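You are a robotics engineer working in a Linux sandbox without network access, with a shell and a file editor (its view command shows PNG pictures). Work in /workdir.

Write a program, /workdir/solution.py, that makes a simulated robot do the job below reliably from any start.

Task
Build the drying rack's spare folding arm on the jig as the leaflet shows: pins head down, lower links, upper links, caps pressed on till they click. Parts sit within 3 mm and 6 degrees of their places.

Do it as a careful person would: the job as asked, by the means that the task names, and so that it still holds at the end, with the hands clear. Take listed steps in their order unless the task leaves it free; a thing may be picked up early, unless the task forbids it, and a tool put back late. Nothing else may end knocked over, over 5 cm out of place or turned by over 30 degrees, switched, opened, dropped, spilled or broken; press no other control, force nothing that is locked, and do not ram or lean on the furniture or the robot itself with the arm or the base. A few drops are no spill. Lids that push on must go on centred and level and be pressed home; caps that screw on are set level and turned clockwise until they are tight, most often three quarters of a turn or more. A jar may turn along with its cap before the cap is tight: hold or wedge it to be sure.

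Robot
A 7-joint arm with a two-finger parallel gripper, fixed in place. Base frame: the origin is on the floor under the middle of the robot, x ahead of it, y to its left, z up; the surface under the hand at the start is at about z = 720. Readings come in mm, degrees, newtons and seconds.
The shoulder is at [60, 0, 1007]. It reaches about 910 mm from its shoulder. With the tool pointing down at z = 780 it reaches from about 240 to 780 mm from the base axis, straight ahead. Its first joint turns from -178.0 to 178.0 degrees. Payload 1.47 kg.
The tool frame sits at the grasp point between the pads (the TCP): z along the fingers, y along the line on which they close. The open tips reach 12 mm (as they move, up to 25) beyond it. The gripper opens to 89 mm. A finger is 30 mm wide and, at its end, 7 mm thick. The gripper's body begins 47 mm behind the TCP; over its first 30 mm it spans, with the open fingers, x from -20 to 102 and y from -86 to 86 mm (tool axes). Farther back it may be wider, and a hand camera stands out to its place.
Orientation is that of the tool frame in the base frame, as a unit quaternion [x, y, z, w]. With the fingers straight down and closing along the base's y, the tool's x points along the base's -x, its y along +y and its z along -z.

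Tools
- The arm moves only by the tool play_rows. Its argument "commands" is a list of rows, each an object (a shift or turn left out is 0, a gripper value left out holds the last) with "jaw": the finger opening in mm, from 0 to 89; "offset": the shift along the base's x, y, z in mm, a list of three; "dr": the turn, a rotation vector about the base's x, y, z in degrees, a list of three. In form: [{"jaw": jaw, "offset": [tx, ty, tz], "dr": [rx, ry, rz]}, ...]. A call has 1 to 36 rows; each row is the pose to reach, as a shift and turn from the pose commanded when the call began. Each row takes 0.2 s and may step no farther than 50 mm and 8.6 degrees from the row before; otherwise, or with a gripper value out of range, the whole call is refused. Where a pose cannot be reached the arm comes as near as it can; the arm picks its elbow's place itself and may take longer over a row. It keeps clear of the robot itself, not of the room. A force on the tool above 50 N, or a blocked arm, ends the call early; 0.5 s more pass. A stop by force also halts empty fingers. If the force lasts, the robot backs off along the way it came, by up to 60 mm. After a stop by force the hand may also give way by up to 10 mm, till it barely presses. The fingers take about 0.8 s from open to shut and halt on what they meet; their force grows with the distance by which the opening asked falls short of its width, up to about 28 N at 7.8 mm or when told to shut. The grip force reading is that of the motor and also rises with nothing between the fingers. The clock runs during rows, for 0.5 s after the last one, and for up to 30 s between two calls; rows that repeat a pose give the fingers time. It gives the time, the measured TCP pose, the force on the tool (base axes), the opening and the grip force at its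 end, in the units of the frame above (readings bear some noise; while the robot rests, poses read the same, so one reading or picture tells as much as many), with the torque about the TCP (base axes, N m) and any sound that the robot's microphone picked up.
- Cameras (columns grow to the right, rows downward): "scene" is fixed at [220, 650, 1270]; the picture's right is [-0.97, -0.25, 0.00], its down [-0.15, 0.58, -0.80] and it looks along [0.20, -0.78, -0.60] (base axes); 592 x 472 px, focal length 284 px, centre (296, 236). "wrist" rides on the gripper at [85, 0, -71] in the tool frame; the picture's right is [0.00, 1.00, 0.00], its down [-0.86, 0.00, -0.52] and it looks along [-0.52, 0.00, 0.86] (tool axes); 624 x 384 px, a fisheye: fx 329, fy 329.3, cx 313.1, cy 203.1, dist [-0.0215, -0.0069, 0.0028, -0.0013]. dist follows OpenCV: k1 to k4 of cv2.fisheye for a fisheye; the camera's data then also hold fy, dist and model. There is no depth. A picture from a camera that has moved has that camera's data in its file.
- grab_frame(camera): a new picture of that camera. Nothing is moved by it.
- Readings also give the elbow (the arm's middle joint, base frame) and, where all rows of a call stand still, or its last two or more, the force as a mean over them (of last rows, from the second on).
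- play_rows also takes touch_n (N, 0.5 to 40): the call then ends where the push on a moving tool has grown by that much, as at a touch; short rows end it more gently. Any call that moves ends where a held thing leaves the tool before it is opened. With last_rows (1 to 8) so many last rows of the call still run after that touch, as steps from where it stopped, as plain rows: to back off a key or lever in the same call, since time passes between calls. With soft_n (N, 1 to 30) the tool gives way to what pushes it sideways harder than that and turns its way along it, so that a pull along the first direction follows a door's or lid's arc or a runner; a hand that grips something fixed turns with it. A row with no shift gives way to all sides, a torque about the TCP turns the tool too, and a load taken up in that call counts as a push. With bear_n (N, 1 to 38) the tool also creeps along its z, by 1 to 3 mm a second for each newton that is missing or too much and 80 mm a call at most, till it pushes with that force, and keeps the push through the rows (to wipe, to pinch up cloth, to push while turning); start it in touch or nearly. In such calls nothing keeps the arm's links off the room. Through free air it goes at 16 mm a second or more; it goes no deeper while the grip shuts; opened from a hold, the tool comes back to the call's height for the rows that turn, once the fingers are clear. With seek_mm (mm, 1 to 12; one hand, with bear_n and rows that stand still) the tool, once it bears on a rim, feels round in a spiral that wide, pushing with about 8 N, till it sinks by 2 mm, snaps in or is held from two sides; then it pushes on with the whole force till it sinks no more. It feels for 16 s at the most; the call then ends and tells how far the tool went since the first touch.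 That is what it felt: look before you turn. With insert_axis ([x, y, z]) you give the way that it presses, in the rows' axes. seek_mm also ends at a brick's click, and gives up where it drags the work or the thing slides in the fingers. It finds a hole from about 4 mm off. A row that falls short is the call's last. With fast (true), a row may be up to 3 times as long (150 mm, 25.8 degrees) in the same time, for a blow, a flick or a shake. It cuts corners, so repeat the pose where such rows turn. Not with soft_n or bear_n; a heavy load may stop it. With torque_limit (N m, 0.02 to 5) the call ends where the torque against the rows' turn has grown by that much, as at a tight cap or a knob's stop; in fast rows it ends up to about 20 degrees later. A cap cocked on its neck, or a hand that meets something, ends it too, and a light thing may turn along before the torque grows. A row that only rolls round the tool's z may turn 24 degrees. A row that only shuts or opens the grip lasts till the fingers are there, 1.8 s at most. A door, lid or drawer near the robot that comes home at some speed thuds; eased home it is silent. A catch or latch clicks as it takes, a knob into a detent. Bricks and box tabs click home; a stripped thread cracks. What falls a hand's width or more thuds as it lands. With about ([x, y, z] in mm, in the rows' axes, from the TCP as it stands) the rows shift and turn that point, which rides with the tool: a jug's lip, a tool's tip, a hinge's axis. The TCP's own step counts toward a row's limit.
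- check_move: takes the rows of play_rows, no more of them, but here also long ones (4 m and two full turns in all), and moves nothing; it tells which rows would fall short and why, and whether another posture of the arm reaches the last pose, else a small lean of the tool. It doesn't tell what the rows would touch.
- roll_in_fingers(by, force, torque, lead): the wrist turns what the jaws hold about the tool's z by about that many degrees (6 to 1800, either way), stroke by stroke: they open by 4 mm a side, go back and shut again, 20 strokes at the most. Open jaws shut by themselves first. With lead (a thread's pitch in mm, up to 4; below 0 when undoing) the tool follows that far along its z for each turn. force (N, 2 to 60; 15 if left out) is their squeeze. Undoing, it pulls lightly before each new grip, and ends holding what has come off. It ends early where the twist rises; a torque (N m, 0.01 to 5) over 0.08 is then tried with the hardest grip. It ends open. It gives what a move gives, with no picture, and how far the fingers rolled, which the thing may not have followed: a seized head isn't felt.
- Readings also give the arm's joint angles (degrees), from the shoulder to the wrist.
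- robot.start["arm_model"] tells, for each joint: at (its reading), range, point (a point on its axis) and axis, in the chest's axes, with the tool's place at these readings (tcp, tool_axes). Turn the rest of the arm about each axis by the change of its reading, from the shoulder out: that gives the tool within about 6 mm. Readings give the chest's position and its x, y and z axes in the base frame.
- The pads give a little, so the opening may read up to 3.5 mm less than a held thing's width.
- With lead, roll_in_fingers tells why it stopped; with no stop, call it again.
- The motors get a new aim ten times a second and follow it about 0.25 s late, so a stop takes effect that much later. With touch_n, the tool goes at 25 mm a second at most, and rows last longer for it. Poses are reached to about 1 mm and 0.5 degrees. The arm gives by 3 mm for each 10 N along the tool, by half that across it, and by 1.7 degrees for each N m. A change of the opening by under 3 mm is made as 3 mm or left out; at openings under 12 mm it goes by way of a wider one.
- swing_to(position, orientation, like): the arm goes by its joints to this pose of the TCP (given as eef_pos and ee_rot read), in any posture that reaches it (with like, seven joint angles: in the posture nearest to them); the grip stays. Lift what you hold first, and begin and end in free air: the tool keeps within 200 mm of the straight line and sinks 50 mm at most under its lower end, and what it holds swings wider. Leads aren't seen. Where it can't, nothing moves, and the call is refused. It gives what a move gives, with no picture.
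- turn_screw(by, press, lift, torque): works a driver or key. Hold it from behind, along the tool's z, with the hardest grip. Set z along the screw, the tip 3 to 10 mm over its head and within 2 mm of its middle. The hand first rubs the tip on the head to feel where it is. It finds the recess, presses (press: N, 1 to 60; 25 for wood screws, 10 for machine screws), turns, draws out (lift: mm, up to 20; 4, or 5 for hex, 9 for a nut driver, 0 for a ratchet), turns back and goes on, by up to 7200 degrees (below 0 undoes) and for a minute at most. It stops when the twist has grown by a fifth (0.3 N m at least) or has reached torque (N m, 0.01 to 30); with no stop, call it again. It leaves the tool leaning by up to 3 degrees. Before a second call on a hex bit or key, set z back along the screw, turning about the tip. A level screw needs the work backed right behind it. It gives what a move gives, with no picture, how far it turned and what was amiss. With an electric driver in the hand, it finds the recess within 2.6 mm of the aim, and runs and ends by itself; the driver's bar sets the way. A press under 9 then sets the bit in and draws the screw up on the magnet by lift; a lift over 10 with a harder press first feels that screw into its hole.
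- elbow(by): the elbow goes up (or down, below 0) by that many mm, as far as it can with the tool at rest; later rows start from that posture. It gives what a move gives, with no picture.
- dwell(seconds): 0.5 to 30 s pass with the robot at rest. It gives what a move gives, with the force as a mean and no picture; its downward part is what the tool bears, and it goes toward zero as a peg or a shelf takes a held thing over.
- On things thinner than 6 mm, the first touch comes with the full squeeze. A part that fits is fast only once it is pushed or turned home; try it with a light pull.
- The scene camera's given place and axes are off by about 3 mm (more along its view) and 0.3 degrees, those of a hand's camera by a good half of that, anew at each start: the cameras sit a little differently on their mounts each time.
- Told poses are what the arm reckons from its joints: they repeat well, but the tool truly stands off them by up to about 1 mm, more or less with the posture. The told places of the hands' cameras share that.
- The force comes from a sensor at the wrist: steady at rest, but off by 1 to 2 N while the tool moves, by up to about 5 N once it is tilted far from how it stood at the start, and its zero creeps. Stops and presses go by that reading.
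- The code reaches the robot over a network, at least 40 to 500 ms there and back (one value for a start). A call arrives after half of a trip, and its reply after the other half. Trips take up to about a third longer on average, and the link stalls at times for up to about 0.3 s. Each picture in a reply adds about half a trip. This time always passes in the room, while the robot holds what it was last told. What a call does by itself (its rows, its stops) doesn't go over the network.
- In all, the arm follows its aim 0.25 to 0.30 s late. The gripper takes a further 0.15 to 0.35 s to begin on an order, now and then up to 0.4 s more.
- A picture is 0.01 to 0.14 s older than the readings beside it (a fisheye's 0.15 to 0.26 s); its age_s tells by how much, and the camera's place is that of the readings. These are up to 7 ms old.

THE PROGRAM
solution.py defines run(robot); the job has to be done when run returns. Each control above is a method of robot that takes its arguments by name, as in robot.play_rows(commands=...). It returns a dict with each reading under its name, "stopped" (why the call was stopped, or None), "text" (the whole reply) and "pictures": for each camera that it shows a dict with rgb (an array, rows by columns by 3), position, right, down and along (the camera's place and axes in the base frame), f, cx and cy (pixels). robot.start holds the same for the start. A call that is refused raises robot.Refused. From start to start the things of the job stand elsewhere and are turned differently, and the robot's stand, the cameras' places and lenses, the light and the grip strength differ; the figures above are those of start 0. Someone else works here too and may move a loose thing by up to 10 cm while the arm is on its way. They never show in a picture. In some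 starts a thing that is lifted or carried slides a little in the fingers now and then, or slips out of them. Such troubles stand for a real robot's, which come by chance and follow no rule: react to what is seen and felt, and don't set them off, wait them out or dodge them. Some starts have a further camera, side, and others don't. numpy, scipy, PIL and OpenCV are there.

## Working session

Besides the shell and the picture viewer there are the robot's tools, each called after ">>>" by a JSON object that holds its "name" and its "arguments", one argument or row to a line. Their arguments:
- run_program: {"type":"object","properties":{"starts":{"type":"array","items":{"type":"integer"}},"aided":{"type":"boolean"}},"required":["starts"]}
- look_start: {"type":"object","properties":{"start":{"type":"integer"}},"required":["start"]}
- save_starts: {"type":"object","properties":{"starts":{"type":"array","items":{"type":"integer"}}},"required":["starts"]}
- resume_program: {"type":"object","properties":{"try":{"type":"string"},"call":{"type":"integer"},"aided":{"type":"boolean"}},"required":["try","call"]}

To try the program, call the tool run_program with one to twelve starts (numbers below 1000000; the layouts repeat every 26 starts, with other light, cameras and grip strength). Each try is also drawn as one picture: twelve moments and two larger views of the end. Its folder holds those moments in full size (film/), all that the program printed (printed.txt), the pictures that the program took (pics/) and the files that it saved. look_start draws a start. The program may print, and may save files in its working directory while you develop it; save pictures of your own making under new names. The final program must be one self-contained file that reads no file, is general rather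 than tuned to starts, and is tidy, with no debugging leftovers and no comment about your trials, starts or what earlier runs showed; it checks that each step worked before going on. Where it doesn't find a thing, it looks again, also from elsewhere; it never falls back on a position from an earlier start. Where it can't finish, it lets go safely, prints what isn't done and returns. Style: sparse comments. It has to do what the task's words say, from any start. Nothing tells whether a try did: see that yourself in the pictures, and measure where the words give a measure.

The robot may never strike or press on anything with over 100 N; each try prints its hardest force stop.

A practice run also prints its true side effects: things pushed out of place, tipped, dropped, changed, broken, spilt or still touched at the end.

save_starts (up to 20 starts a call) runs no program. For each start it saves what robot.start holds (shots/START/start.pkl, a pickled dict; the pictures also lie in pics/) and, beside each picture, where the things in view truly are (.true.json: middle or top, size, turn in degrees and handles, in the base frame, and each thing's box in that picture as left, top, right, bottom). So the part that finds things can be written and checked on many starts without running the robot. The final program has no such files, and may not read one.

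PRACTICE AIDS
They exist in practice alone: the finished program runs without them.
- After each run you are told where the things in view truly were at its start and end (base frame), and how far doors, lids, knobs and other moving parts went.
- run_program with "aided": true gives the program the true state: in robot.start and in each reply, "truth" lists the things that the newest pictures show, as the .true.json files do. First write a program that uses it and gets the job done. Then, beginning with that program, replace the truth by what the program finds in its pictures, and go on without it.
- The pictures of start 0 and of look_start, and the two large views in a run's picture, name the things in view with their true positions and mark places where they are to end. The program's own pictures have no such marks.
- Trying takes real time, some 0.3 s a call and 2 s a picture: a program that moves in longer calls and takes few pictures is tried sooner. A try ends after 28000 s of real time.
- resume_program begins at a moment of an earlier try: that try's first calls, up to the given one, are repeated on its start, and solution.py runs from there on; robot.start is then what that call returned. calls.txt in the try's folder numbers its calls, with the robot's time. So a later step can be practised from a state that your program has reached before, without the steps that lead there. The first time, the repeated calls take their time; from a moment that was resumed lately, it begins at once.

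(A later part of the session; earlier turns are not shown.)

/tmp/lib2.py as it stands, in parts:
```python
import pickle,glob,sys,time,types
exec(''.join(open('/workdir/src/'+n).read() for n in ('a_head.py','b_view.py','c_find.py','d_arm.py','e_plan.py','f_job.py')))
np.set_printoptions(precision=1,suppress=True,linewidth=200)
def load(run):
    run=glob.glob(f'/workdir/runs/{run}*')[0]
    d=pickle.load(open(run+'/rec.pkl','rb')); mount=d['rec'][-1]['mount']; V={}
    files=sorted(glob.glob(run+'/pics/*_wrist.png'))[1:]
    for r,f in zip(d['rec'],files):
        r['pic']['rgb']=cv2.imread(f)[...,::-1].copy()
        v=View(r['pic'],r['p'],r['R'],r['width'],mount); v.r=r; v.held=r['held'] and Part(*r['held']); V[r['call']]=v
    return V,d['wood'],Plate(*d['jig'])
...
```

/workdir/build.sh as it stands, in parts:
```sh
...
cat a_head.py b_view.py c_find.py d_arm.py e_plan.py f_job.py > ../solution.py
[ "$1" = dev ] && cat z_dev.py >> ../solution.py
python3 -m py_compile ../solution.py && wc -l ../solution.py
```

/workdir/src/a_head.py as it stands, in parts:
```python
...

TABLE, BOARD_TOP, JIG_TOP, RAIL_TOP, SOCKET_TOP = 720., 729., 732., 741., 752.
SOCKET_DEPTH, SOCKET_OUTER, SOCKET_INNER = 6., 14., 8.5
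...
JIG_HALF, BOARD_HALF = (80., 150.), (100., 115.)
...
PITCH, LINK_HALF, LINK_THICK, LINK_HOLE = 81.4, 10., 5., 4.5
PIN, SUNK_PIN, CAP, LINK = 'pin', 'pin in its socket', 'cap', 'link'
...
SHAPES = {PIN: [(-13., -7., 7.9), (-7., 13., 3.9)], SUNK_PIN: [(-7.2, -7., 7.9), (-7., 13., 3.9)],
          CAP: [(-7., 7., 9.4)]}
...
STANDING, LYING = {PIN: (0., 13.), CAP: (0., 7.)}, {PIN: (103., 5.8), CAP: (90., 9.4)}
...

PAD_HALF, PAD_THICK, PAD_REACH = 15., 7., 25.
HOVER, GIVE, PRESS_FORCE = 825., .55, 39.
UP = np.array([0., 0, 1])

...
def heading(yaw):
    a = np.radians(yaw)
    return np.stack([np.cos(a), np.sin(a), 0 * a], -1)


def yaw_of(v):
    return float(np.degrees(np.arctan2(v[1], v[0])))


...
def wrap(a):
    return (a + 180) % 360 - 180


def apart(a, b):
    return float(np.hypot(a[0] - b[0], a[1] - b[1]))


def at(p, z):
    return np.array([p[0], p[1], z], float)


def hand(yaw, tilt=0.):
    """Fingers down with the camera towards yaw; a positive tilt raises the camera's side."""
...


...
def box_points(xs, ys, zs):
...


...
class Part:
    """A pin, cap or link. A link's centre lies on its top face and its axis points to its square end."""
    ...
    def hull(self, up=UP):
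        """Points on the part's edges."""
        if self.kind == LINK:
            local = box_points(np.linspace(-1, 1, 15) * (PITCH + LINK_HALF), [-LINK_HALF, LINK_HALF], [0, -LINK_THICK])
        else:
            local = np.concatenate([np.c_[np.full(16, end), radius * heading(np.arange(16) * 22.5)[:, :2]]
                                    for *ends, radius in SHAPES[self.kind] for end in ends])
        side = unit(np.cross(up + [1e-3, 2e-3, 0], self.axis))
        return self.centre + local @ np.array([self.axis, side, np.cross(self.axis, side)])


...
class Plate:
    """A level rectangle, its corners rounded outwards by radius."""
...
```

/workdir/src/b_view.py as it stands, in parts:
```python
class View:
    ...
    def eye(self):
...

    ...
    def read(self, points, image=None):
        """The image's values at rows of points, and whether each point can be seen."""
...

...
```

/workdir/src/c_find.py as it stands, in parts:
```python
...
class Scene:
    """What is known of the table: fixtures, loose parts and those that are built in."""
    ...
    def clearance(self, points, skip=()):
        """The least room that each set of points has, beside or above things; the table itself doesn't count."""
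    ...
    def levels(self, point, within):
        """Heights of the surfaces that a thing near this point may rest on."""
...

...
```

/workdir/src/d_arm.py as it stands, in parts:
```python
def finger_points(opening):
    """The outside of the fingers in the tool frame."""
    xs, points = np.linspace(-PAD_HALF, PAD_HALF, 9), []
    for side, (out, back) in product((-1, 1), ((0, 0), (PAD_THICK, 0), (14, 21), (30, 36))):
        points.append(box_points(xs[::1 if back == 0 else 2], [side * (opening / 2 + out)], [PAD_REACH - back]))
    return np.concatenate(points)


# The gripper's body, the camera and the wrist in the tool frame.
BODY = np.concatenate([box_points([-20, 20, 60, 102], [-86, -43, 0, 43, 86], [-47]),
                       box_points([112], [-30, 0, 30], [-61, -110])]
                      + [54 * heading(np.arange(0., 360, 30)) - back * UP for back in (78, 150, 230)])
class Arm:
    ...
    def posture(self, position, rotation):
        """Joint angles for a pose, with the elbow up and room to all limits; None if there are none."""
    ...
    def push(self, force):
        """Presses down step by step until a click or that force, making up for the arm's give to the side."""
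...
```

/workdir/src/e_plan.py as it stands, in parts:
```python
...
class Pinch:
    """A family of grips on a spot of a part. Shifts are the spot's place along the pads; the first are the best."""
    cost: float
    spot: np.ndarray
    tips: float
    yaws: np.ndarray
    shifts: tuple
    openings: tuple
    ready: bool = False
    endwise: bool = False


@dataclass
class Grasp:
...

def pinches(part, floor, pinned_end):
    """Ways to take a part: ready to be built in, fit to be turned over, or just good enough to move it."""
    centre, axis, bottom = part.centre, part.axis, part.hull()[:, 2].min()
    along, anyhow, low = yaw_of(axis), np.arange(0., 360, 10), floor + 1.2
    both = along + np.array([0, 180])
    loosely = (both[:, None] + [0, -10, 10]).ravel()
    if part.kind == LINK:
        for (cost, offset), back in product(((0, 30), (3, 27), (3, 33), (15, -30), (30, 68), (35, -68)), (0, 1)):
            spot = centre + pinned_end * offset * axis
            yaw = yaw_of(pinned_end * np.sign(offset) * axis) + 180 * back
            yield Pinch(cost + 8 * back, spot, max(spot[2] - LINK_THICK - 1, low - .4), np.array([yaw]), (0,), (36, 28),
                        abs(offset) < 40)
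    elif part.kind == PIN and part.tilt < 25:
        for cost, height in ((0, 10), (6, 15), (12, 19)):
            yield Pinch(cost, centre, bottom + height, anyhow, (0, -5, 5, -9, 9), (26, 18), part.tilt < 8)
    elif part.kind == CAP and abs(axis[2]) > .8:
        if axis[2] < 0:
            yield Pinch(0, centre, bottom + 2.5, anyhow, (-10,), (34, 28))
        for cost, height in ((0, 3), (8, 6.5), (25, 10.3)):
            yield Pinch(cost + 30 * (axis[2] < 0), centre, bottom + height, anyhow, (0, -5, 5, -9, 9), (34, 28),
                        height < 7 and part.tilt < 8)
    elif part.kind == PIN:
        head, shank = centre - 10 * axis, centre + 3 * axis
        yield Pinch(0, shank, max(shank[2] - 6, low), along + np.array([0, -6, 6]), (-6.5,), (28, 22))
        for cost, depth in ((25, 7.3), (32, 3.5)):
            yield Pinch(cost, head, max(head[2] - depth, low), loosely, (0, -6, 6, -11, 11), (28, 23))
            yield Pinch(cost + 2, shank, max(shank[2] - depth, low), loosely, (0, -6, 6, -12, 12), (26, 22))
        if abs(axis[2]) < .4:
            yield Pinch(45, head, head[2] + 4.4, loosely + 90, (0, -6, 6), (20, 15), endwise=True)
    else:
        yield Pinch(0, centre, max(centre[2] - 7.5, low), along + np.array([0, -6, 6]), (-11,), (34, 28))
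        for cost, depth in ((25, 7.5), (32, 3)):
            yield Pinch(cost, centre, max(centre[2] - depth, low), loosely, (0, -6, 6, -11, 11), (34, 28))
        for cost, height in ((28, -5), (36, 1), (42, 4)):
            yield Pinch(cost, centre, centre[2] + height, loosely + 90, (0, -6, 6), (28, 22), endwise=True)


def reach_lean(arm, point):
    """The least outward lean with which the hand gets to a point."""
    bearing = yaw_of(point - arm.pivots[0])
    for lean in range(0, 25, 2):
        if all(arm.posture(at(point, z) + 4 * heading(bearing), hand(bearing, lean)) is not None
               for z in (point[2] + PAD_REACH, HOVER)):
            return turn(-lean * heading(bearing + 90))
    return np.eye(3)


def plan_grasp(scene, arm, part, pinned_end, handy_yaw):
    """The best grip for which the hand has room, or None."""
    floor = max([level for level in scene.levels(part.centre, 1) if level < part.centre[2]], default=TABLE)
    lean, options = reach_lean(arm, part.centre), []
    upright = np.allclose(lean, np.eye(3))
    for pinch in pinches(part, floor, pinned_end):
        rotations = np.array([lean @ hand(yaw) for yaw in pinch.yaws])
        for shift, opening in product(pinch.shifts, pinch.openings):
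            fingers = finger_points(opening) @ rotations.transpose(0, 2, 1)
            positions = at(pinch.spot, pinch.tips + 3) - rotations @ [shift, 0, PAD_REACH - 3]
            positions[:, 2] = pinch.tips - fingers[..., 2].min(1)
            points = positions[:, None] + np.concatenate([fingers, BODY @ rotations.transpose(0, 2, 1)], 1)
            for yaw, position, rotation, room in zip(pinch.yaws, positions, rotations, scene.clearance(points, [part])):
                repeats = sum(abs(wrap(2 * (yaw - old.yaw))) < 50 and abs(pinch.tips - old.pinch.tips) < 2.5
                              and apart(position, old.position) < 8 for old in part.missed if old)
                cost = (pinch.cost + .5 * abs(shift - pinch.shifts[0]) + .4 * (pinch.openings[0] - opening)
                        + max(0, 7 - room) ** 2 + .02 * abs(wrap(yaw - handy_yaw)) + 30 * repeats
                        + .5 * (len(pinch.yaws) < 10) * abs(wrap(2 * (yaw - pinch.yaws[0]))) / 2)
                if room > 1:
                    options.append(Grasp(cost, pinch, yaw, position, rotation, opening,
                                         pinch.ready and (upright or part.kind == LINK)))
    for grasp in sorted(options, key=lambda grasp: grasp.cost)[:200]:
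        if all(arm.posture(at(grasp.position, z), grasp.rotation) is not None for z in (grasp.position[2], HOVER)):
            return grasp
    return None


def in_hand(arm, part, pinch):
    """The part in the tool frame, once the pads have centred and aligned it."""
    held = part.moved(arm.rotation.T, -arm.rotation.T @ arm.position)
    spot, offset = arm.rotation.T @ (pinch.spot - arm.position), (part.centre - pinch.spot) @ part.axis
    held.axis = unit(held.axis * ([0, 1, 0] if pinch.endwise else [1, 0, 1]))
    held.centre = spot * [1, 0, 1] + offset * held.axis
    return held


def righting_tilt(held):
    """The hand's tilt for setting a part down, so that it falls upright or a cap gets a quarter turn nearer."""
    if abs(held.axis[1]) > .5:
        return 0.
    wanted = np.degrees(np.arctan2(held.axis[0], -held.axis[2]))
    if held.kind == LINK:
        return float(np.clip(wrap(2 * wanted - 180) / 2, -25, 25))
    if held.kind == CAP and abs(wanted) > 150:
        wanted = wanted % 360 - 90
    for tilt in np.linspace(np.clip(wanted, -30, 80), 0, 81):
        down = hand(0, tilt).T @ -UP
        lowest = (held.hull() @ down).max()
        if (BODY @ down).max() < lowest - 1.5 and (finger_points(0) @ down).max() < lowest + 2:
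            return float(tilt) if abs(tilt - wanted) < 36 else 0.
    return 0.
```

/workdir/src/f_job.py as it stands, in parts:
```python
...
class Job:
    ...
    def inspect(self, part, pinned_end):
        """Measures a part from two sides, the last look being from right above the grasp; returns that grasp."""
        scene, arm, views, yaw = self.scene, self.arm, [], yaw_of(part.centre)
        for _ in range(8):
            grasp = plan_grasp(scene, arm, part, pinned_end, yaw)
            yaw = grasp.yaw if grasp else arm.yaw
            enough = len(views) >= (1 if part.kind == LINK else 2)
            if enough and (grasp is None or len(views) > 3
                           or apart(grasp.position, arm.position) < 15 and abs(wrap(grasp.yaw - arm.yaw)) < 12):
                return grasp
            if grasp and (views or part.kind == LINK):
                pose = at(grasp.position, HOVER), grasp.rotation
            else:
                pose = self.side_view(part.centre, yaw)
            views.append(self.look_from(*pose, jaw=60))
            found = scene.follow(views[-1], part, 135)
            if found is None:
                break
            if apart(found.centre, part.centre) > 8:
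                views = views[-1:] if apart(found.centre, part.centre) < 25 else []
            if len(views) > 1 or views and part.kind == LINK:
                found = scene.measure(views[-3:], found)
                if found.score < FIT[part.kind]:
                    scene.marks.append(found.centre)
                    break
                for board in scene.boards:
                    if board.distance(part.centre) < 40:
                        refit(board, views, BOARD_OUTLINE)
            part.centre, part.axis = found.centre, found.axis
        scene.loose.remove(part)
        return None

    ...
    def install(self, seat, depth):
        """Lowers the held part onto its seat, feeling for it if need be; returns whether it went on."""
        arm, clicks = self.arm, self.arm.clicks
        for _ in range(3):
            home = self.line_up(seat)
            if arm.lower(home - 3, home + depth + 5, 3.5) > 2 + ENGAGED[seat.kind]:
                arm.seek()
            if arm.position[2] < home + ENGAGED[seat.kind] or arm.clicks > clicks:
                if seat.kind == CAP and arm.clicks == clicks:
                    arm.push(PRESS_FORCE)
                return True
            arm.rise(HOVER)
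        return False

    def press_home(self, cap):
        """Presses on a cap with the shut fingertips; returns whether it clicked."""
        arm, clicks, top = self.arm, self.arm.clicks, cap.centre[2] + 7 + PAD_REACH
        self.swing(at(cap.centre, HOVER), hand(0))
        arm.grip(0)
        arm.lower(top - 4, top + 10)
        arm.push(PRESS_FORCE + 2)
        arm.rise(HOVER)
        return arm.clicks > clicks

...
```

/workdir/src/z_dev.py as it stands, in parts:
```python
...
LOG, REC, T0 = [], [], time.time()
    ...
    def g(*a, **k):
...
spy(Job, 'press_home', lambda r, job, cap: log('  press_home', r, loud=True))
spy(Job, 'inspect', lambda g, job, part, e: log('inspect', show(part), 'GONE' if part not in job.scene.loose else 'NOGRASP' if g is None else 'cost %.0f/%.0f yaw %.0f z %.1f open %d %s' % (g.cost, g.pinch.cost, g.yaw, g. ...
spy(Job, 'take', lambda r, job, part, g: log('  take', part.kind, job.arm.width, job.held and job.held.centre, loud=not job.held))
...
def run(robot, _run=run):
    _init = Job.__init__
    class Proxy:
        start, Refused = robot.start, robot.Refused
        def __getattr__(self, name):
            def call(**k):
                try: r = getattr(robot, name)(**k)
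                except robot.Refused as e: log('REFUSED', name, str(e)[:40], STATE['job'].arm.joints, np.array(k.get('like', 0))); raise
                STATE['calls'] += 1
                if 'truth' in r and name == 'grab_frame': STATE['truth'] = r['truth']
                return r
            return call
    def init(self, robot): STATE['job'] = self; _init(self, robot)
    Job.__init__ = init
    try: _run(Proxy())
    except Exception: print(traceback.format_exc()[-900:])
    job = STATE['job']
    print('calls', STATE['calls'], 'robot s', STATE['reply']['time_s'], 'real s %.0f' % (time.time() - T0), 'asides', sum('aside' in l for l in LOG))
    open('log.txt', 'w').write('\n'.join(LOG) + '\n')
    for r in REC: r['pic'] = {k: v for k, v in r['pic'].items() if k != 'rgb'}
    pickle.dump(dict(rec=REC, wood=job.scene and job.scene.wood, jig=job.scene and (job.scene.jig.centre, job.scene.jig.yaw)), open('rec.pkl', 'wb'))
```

```bash
cd /workdir && cat > /tmp/ed.py <<'E'
def sub(f,a,b):
    s=open('/workdir/src/'+f).read(); assert s.count(a)==1,(f,a,s.count(a)); open('/workdir/src/'+f,'w').write(s.replace(a,b))
def between(f,a,b,new):
    s=open('/workdir/src/'+f).read(); i=s.index(a); j=s.index(b,i) if b else len(s); open('/workdir/src/'+f,'w').write(s[:i]+new+s[j:])
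E
cp /tmp/ed.py /workdir/ed.py; python3 - <<'E'
exec(open('/workdir/ed.py').read())
sub('a_head.py',"720., 729., 732., 741., 752.","720., 729., 738., 741., 752.")
sub('a_head.py',"for *ends, radius in SHAPES[self.kind] for end in ends])","for low, high, radius in SHAPES[self.kind] for end in np.linspace(low, high, 3)])")
sub('a_head.py',"PAD_HALF, PAD_THICK, PAD_REACH = 15., 7., 25.\n","PAD_HALF, PAD_REACH = 15., 25.\n# A finger's thickness, and how far behind its tip it has it.\nFINGER = ((0, 0), (7, 0), (13.5, 8), (14, 21), (30, 36))\n")
sub('a_head.py',"HOVER, GIVE, PRESS_FORCE = 825., .55, 39.\n","HOVER = 825.\n# The arm's give in mm per newton, and the forces on a cap that is held and on one that is pressed from above.\nGIVE, HELD_FORCE, FULL_FORCE = .55, 21., 41.\n")
sub('f_job.py',"arm.push(PRESS_FORCE)","arm.push(HELD_FORCE)")
sub('f_job.py',"arm.push(PRESS_FORCE + 2)","arm.push(FULL_FORCE)")
between('d_arm.py',"    xs, points = ","\n\n# The gripper",'''    xs = np.linspace(-PAD_HALF, PAD_HALF, 9)
    return np.concatenate([box_points(xs[::1 if back < 10 else 2], [side * (opening / 2 + out)], [PAD_REACH - back])
                           for side, (out, back) in product((-1, 1), FINGER)])
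''')
sub('e_plan.py',"    endwise: bool = False\n","    endwise: bool = False\n    tilt: float = 0.\n")
between('e_plan.py',"def pinches(","def reach_lean(",'''def pinches(part, floor, pinned_end):
    """Ways to take a part: ready to be built in, fit to be turned over, or just good enough to move it.
    Tilted pads reach into a gap with their corners."""
    centre, axis, bottom = part.centre, part.axis, part.hull()[:, 2].min()
    along, anyhow, low = yaw_of(axis), np.arange(0., 360, 10), floor + 1.2
    loosely = along + np.add.outer([0, 180], [0, -10, 10]).ravel()
    widely = along + np.add.outer([0, 180], [0, -10, 10, -22, 22, -34, 34, -45, 45]).ravel()
    corner = dict(shifts=(-12, -8, -16), tilt=45.)
    if part.kind == LINK:
        for (cost, offset), back in product(((0, 30), (3, 27), (3, 33), (15, -30), (30, 68), (35, -68)), (0, 1)):
            spot = centre + pinned_end * offset * axis
            yaw = yaw_of(pinned_end * np.sign(offset) * axis) + 180 * back
            yield Pinch(cost + 8 * back, spot, max(spot[2] - LINK_THICK - 1, low - .4), np.array([yaw]), (0,), (36, 28),
                        abs(offset) < 40)
    elif part.kind == PIN and part.tilt < 25:
        for cost, height in ((0, 10), (6, 15), (12, 19.5)):
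            yield Pinch(cost, centre, bottom + height, anyhow, (0, -5, 5, -9, 9), (26, 18), part.tilt < 8)
    elif part.kind == CAP and abs(axis[2]) > .8:
        if axis[2] < 0:
            yield Pinch(0, centre, bottom + 2.5, anyhow, (-10,), (34, 28))
        for cost, height in ((0, 3), (8, 6.5), (25, 10.3)):
            yield Pinch(cost + 30 * (axis[2] < 0), centre, bottom + height, anyhow, (0, -5, 5, -9, 9), (34, 28),
                        height < 7 and part.tilt < 8)
        yield Pinch(50, centre, bottom + 1.5, anyhow, openings=(34, 28), **corner)
    elif part.kind == PIN:
        head, shank = centre - 10 * axis, centre + 3 * axis
        yield Pinch(0, shank, max(shank[2] - 6, low), along + np.array([0, -6, 6]), (-6.5,), (28, 22))
        for cost, depth in ((25, 7.3), (32, 3.5)):
            yield Pinch(cost, head, max(head[2] - depth, low), loosely, (0, -6, 6, -11, 11), (28, 23))
            yield Pinch(cost + 2, shank, max(shank[2] - depth, low), loosely, (0, -6, 6, -12, 12), (26, 22))
        yield Pinch(38, head, max(head[2] - 8, low), widely, openings=(36, 28, 23), **corner)
        yield Pinch(40, shank, max(shank[2] - 8, low), widely, openings=(36, 28, 22), **corner)
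        yield Pinch(46, centre, max(centre[2] - 8, low), widely + 90, openings=(42, 35), endwise=True, **corner)
    else:
        yield Pinch(0, centre, max(centre[2] - 7.5, low), along + np.array([0, -6, 6]), (-11,), (34, 28))
        for cost, depth in ((25, 7.5), (32, 3)):
            yield Pinch(cost, centre, max(centre[2] - depth, low), loosely, (0, -6, 6, -11, 11), (34, 28))
        for cost, height in ((28, -5), (36, 1), (48, 4)):
            yield Pinch(cost, centre, centre[2] + height, loosely + 90, (0, -6, 6), (28, 22), endwise=True)
        for cost, depth in ((38, 8), (44, 4.5)):
            tips = max(centre[2] - depth, low)
            yield Pinch(cost, centre, tips, widely, openings=(36, 28), **corner)
            yield Pinch(cost, centre, tips, widely + 90, openings=(34, 24), endwise=True, **corner)


''')
between('e_plan.py',"def plan_grasp(","def in_hand(",'''def plan_grasp(scene, arm, part, pinned_end, handy_yaw):
    """The best grip for which the hand has room, or None."""
    floor = max([level for level in scene.levels(part.centre, 1) if level < part.centre[2]], default=TABLE)
    lean, hull, options = reach_lean(arm, part.centre), part.hull(), []
    upright = np.allclose(lean, np.eye(3))
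    for pinch in pinches(part, floor, pinned_end):
        rotations = np.array([hand(yaw, pinch.tilt) if pinch.tilt else lean @ hand(yaw) for yaw in pinch.yaws])
        askew = abs(wrap(2 * (pinch.yaws - pinch.yaws[0]))) / 2 * (len(pinch.yaws) < 36)
        for shift, opening in product(pinch.shifts, pinch.openings):
            fingers = finger_points(opening) @ rotations.transpose(0, 2, 1)
            positions = at(pinch.spot, pinch.tips + 3) - rotations @ [shift, 0, PAD_REACH - 3]
            positions[:, 2] = pinch.tips - fingers[..., 2].min(1)
            points = positions[:, None] + np.concatenate([fingers, BODY @ rotations.transpose(0, 2, 1)], 1)
            x, y, z = np.moveaxis((hull - positions[:, None]) @ rotations, 2, 0)
            spare = opening / 2 - (abs(y) * (abs(x) < PAD_HALF + 1.5) * (z < PAD_REACH + 1)).max(1)
            rooms = np.minimum(scene.clearance(points, [part]), 2 * spare)
            costs = (pinch.cost + .5 * abs(shift - pinch.shifts[0]) + .4 * (pinch.openings[0] - opening) + .5 * askew
                     + np.maximum(0, 7 - rooms) ** 2 + .02 * abs(wrap(pinch.yaws - handy_yaw)))
            for n in np.flatnonzero(rooms > 1):
                repeats = sum(abs(wrap(2 * (pinch.yaws[n] - old.yaw))) < 50 and abs(pinch.tips - old.pinch.tips) < 2.5
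                              and apart(positions[n], old.position) < 8 for old in part.missed if old)
                options.append(Grasp(costs[n] + 30 * repeats, pinch, pinch.yaws[n], positions[n], rotations[n], opening,
                                     pinch.ready and (upright or part.kind == LINK)))
    for grasp in sorted(options, key=lambda grasp: grasp.cost)[:200]:
        if all(arm.posture(at(grasp.position, z), grasp.rotation) is not None for z in (grasp.position[2], HOVER)):
            return grasp
    return None


''')
between('e_plan.py',"def righting_tilt(",None,'''def righting_tilt(held):
    """The hand's tilt for setting a part down so that it falls upright, or else on its side."""
    if abs(held.axis[1]) > .5:
        return 0.
    upright = np.degrees(np.arctan2(held.axis[0], -held.axis[2]))
    if held.kind == LINK:
        return float(np.clip(wrap(2 * upright - 180) / 2, -25, 25))
    tilts = np.arange(-30., 81)
    downs = np.array([-hand(0, tilt)[2] for tilt in tilts]).T
    lowest = (held.hull() @ downs).max(0)
    tilts = tilts[((BODY @ downs).max(0) < lowest - 1.5) & ((finger_points(0) @ downs).max(0) < lowest + 2)]
    for goal in upright + LYING[held.kind][0] * np.array([0, -1, 1]):
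        misses = abs(wrap(tilts - goal))
        if (misses < 36).any():
            return float(tilts[misses.argmin()])
    return 0.
''')
sub('f_job.py',"""            enough = len(views) >= (1 if part.kind == LINK else 2)
            if enough and (grasp is None or len(views) > 3
                           or apart(grasp.position, arm.position) < 15 and abs(wrap(grasp.yaw - arm.yaw)) < 12):
                return grasp
            if grasp and (views or part.kind == LINK):
""","""            above = grasp and apart(grasp.position, arm.position) < 15 and abs(wrap(grasp.yaw - arm.yaw)) < 12
            if len(views) > 3 or len(views) > 1 and (above or not grasp):
                return grasp
            if grasp and views:
""")
sub('f_job.py',"if len(views) > 1 or views and part.kind == LINK:","if len(views) > 1:")
sub('f_job.py',"part.centre, part.axis = found.centre, found.axis","part.centre, part.axis, part.score = found.centre, found.axis, found.score")
sub('z_dev.py',"    for r in REC: r['pic'] = {k: v for k, v in r['pic'].items() if k != 'rgb'}\n","    for r in REC: r['png'] = cv2.imencode('.png', r['pic']['rgb'])[1]; r['pic'] = {k: v for k, v in r['pic'].items() if k != 'rgb'}\n")
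sub('z_dev.py',"'cost %.0f/%.0f yaw %.0f z %.1f open %d %s' % (g.cost, g.pinch.cost, g.yaw, g.position[2], g.opening, 'ready' * g.ready)","'cost %.0f/%.0f yaw %.0f z %.1f open %d %s' % (g.cost, g.pinch.cost, g.yaw, g.position[2], g.opening, 'ready' * g.ready + 'tilted' * bool(g.pinch.tilt))")
s=open('/tmp/lib2.py').read()
s=s.replace("""    files=sorted(glob.glob(run+'/pics/*_wrist.png'))[1:]
    for r,f in zip(d['rec'],files):
        r['pic']['rgb']=cv2.imread(f)[...,::-1].copy()
""","""    for r in d['rec']:
        r['pic']['rgb']=cv2.imdecode(r['png'],1)
""")
open('/tmp/lib2.py','w').write(s); open('/workdir/lib2.py','w').write(s)
E
cat > /tmp/t13.py <<'E'
exec(open('/tmp/lib2.py').read())
arm=Arm(types.SimpleNamespace(start=pickle.load(open('/workdir/shots/0/start.pkl','rb'))))
def scene_at(jx,jy,gap):
    s=Scene(None,Plate(np.array([jx,jy,752.]),0)); s.boards=[Plate(np.array([jx+20,jy+sg*(265+gap),729.]),0,BOARD_HALF) for sg in (1,-1)]
    s.tall=np.full(s.grid.xy.shape[:2],TABLE,np.float32); return s
def lying(kind,x,y,yaw):
    t,h=LYING[kind]; return Part(kind,np.array([x,y,TABLE+h+.9*(kind==PIN)]),heading(yaw)*np.sin(np.radians(t))+UP*np.cos(np.radians(t)))
def sh(g): return 'None' if g is None else '%.0f/%.0f y%.0f t%.0f o%d%s'%(g.cost,g.pinch.cost,g.yaw,g.pinch.tilt,g.opening,' end'*g.pinch.endwise)
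for name,(jx,jy),p in (('21',(588,-30),lying(PIN,636,134.5,-91)),('15cap',(538,-80),lying(CAP,570,89,-94)),('15pin',(538,-80),lying(PIN,640,78,-90))):
    s=scene_at(jx,jy,30); s.loose=[p]; t0=time.time(); g=plan_grasp(s,arm,p,1,0); print(name,sh(g),'%.1fs'%(time.time()-t0))
    if g:
        arm.position,arm.rotation=g.position,g.rotation; h=in_hand(arm,p,g.pinch); print('   ',h.centre,h.axis,righting_tilt(h))
rng=np.random.default_rng(0)
for kind in (PIN,CAP,'up'):
    s=scene_at(588,20,30); out=[]
    while len(out)<24:
        y=rng.uniform(172,198); p=lying(kind,rng.uniform(530,650),y,rng.uniform(-180,180)) if kind!='up' else Part(CAP,np.array([rng.uniform(530,650),y,727]),UP)
        h=p.hull()
        if h[:,1].min()>170 and h[h[:,2]<729][:,1].max()<200:
            s.loose=[p]; g=plan_grasp(s,arm,p,1,0); out.append('%.0f,%.0f:%s'%(y-170,yaw_of(p.axis),'NONE' if g is None else '%.0f'%g.cost))
    print(kind,*out)
E
OMP_NUM_THREADS=1 python3 /tmp/t13.py; grep -h 'inspect pin' runs/017_start10/log.txt runs/017_start18/log.txt | cut -c1-140
```

```text
21 63/38 y-91 t45 o36 0.1s
    [-6.2  0.  26. ] [0.5 0.  0.8] 45.0
15cap 55/44 y86 t45 o36 0.1s
    [-9.8  0.  23.8] [-0.7 -0.  -0.7] -25.0
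15pin 51/38 y-80 t45 o23 0.1s
    [-4.2  0.  28. ] [0.5 0.  0.8] 45.0
pin 19,-165:90 18,16:NONE 10,-170:NONE 18,179:67 15,156:72 8,-159:NONE 11,-18:NONE 13,-147:NONE 13,-0:63 13,178:NONE 15,103:72 16,155:87 11,168:NONE 13,-164:73 15,99:61 12,22:86 17,9:66 16,173:81 17,166:78 15,37:NONE 13,-149:95 11,15:NONE 20,173:78 13,-136:74
cap 16,179:52 15,-149:65 20,-61:66 17,77:58 12,153:53 17,171:53 16,-165:58 14,65:64 12,158:64 16,100:53 18,41:72 20,84:55 16,-77:58 16,-5:53 14,-124:70 12,23:64 18,-138:72 15,-102:58 12,-80:56 11,10:58 11,63:66 17,45:73 17,-71:62 16,40:70
up 12,0:45 15,0:43 15,0:43 19,0:41 17,0:43 10,0:45 15,0:43 15,0:43 10,0:45 17,0:43 13,0:45 17,0:43 14,0:43 11,0:45 13,0:45 18,0:43 19,0:41 17,0:43 10,0:45 14,0:43 14,0:43 15,0:43 10,0:45 19,0:41
40 inspect pin [ 583.4 -210.5  742. ] t0 y0 s0.43 (err [ 0.4 -0.5  0. ] T0) cost 0/0 yaw 340 z 764.0 open 26 ready
66 inspect pin [476.1 334.8 726.7] t103 y180 s0.71 (err [ 1.1 -0.2  0.7] T103) cost 0/0 yaw 180 z 746.2 open 28 
84 inspect pin [408.   53.6 733. ] t0 y0 s0.71 (err [ 1.  -0.4  0. ] T0) cost 0/0 yaw 90 z 755.0 open 26 ready
111 inspect pin [ 739.4 -212.4  726.7] t103 y-1 s0.72 (err [ 1.4 -0.4  0.7] T103) cost 26/25 yaw -1 z 746.7 open 28 
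129 inspect pin [409.   60.7 726.7] t103 y-90 s0.72 (err [ 1.  -0.3  0.7] T103) cost 0/0 yaw -90 z 746.2 open 28 
149 inspect pin [406.2  65.6 733. ] t0 y0 s0.72 (err [ 0.2 -0.4  0. ] T0) cost 0/0 yaw 270 z 755.0 open 26 ready
176 inspect pin [665.5 232.8 726.7] t103 y-89 s0.40 (err [ 0.5 -0.2  0.7] T103) cost 47/45 yaw 1 z 758.4 open 15 
194 inspect pin [408.2  59.5 726.7] t103 y-0 s0.40 (err [ 1.2 -0.5  0.7] T103) cost 0/0 yaw -0 z 746.2 open 28 
214 inspect pin [408.3  66.  733. ] t0 y0 s0.40 (err [0.3 0.  0. ] T0) cost 0/0 yaw 270 z 755.0 open 26 ready
43 inspect pin [702.7 165.5 733. ] t0 y0 s0.63 (err [-0.3  0.5  0. ] T0) cost 0/0 yaw 10 z 755.0 open 26 ready
69 inspect pin [ 560.9 -268.5  742. ] t0 y0 s0.38 (err [-0.1  0.5  0. ] T0) cost 0/0 yaw 330 z 764.0 open 26 ready
95 inspect pin [606.8 303.9 742. ] t0 y0 s0.45 (err [-0.2 -0.1  0. ] T0) cost 2/0 yaw 340 z 764.0 open 26 ready
124 inspect pin [ 610.8 -141.3  733.9] t55 y98 s0.32 (err [-0.2  0.7  0.9] T56) cost 48/34 yaw 88 z 757.1 open 26 
142 inspect pin [407.4  28.5 733. ] t0 y0 s0.32 (err [-0.6 -0.5  0. ] T0) cost 0/0 yaw 0 z 755.0 open 26 ready
```

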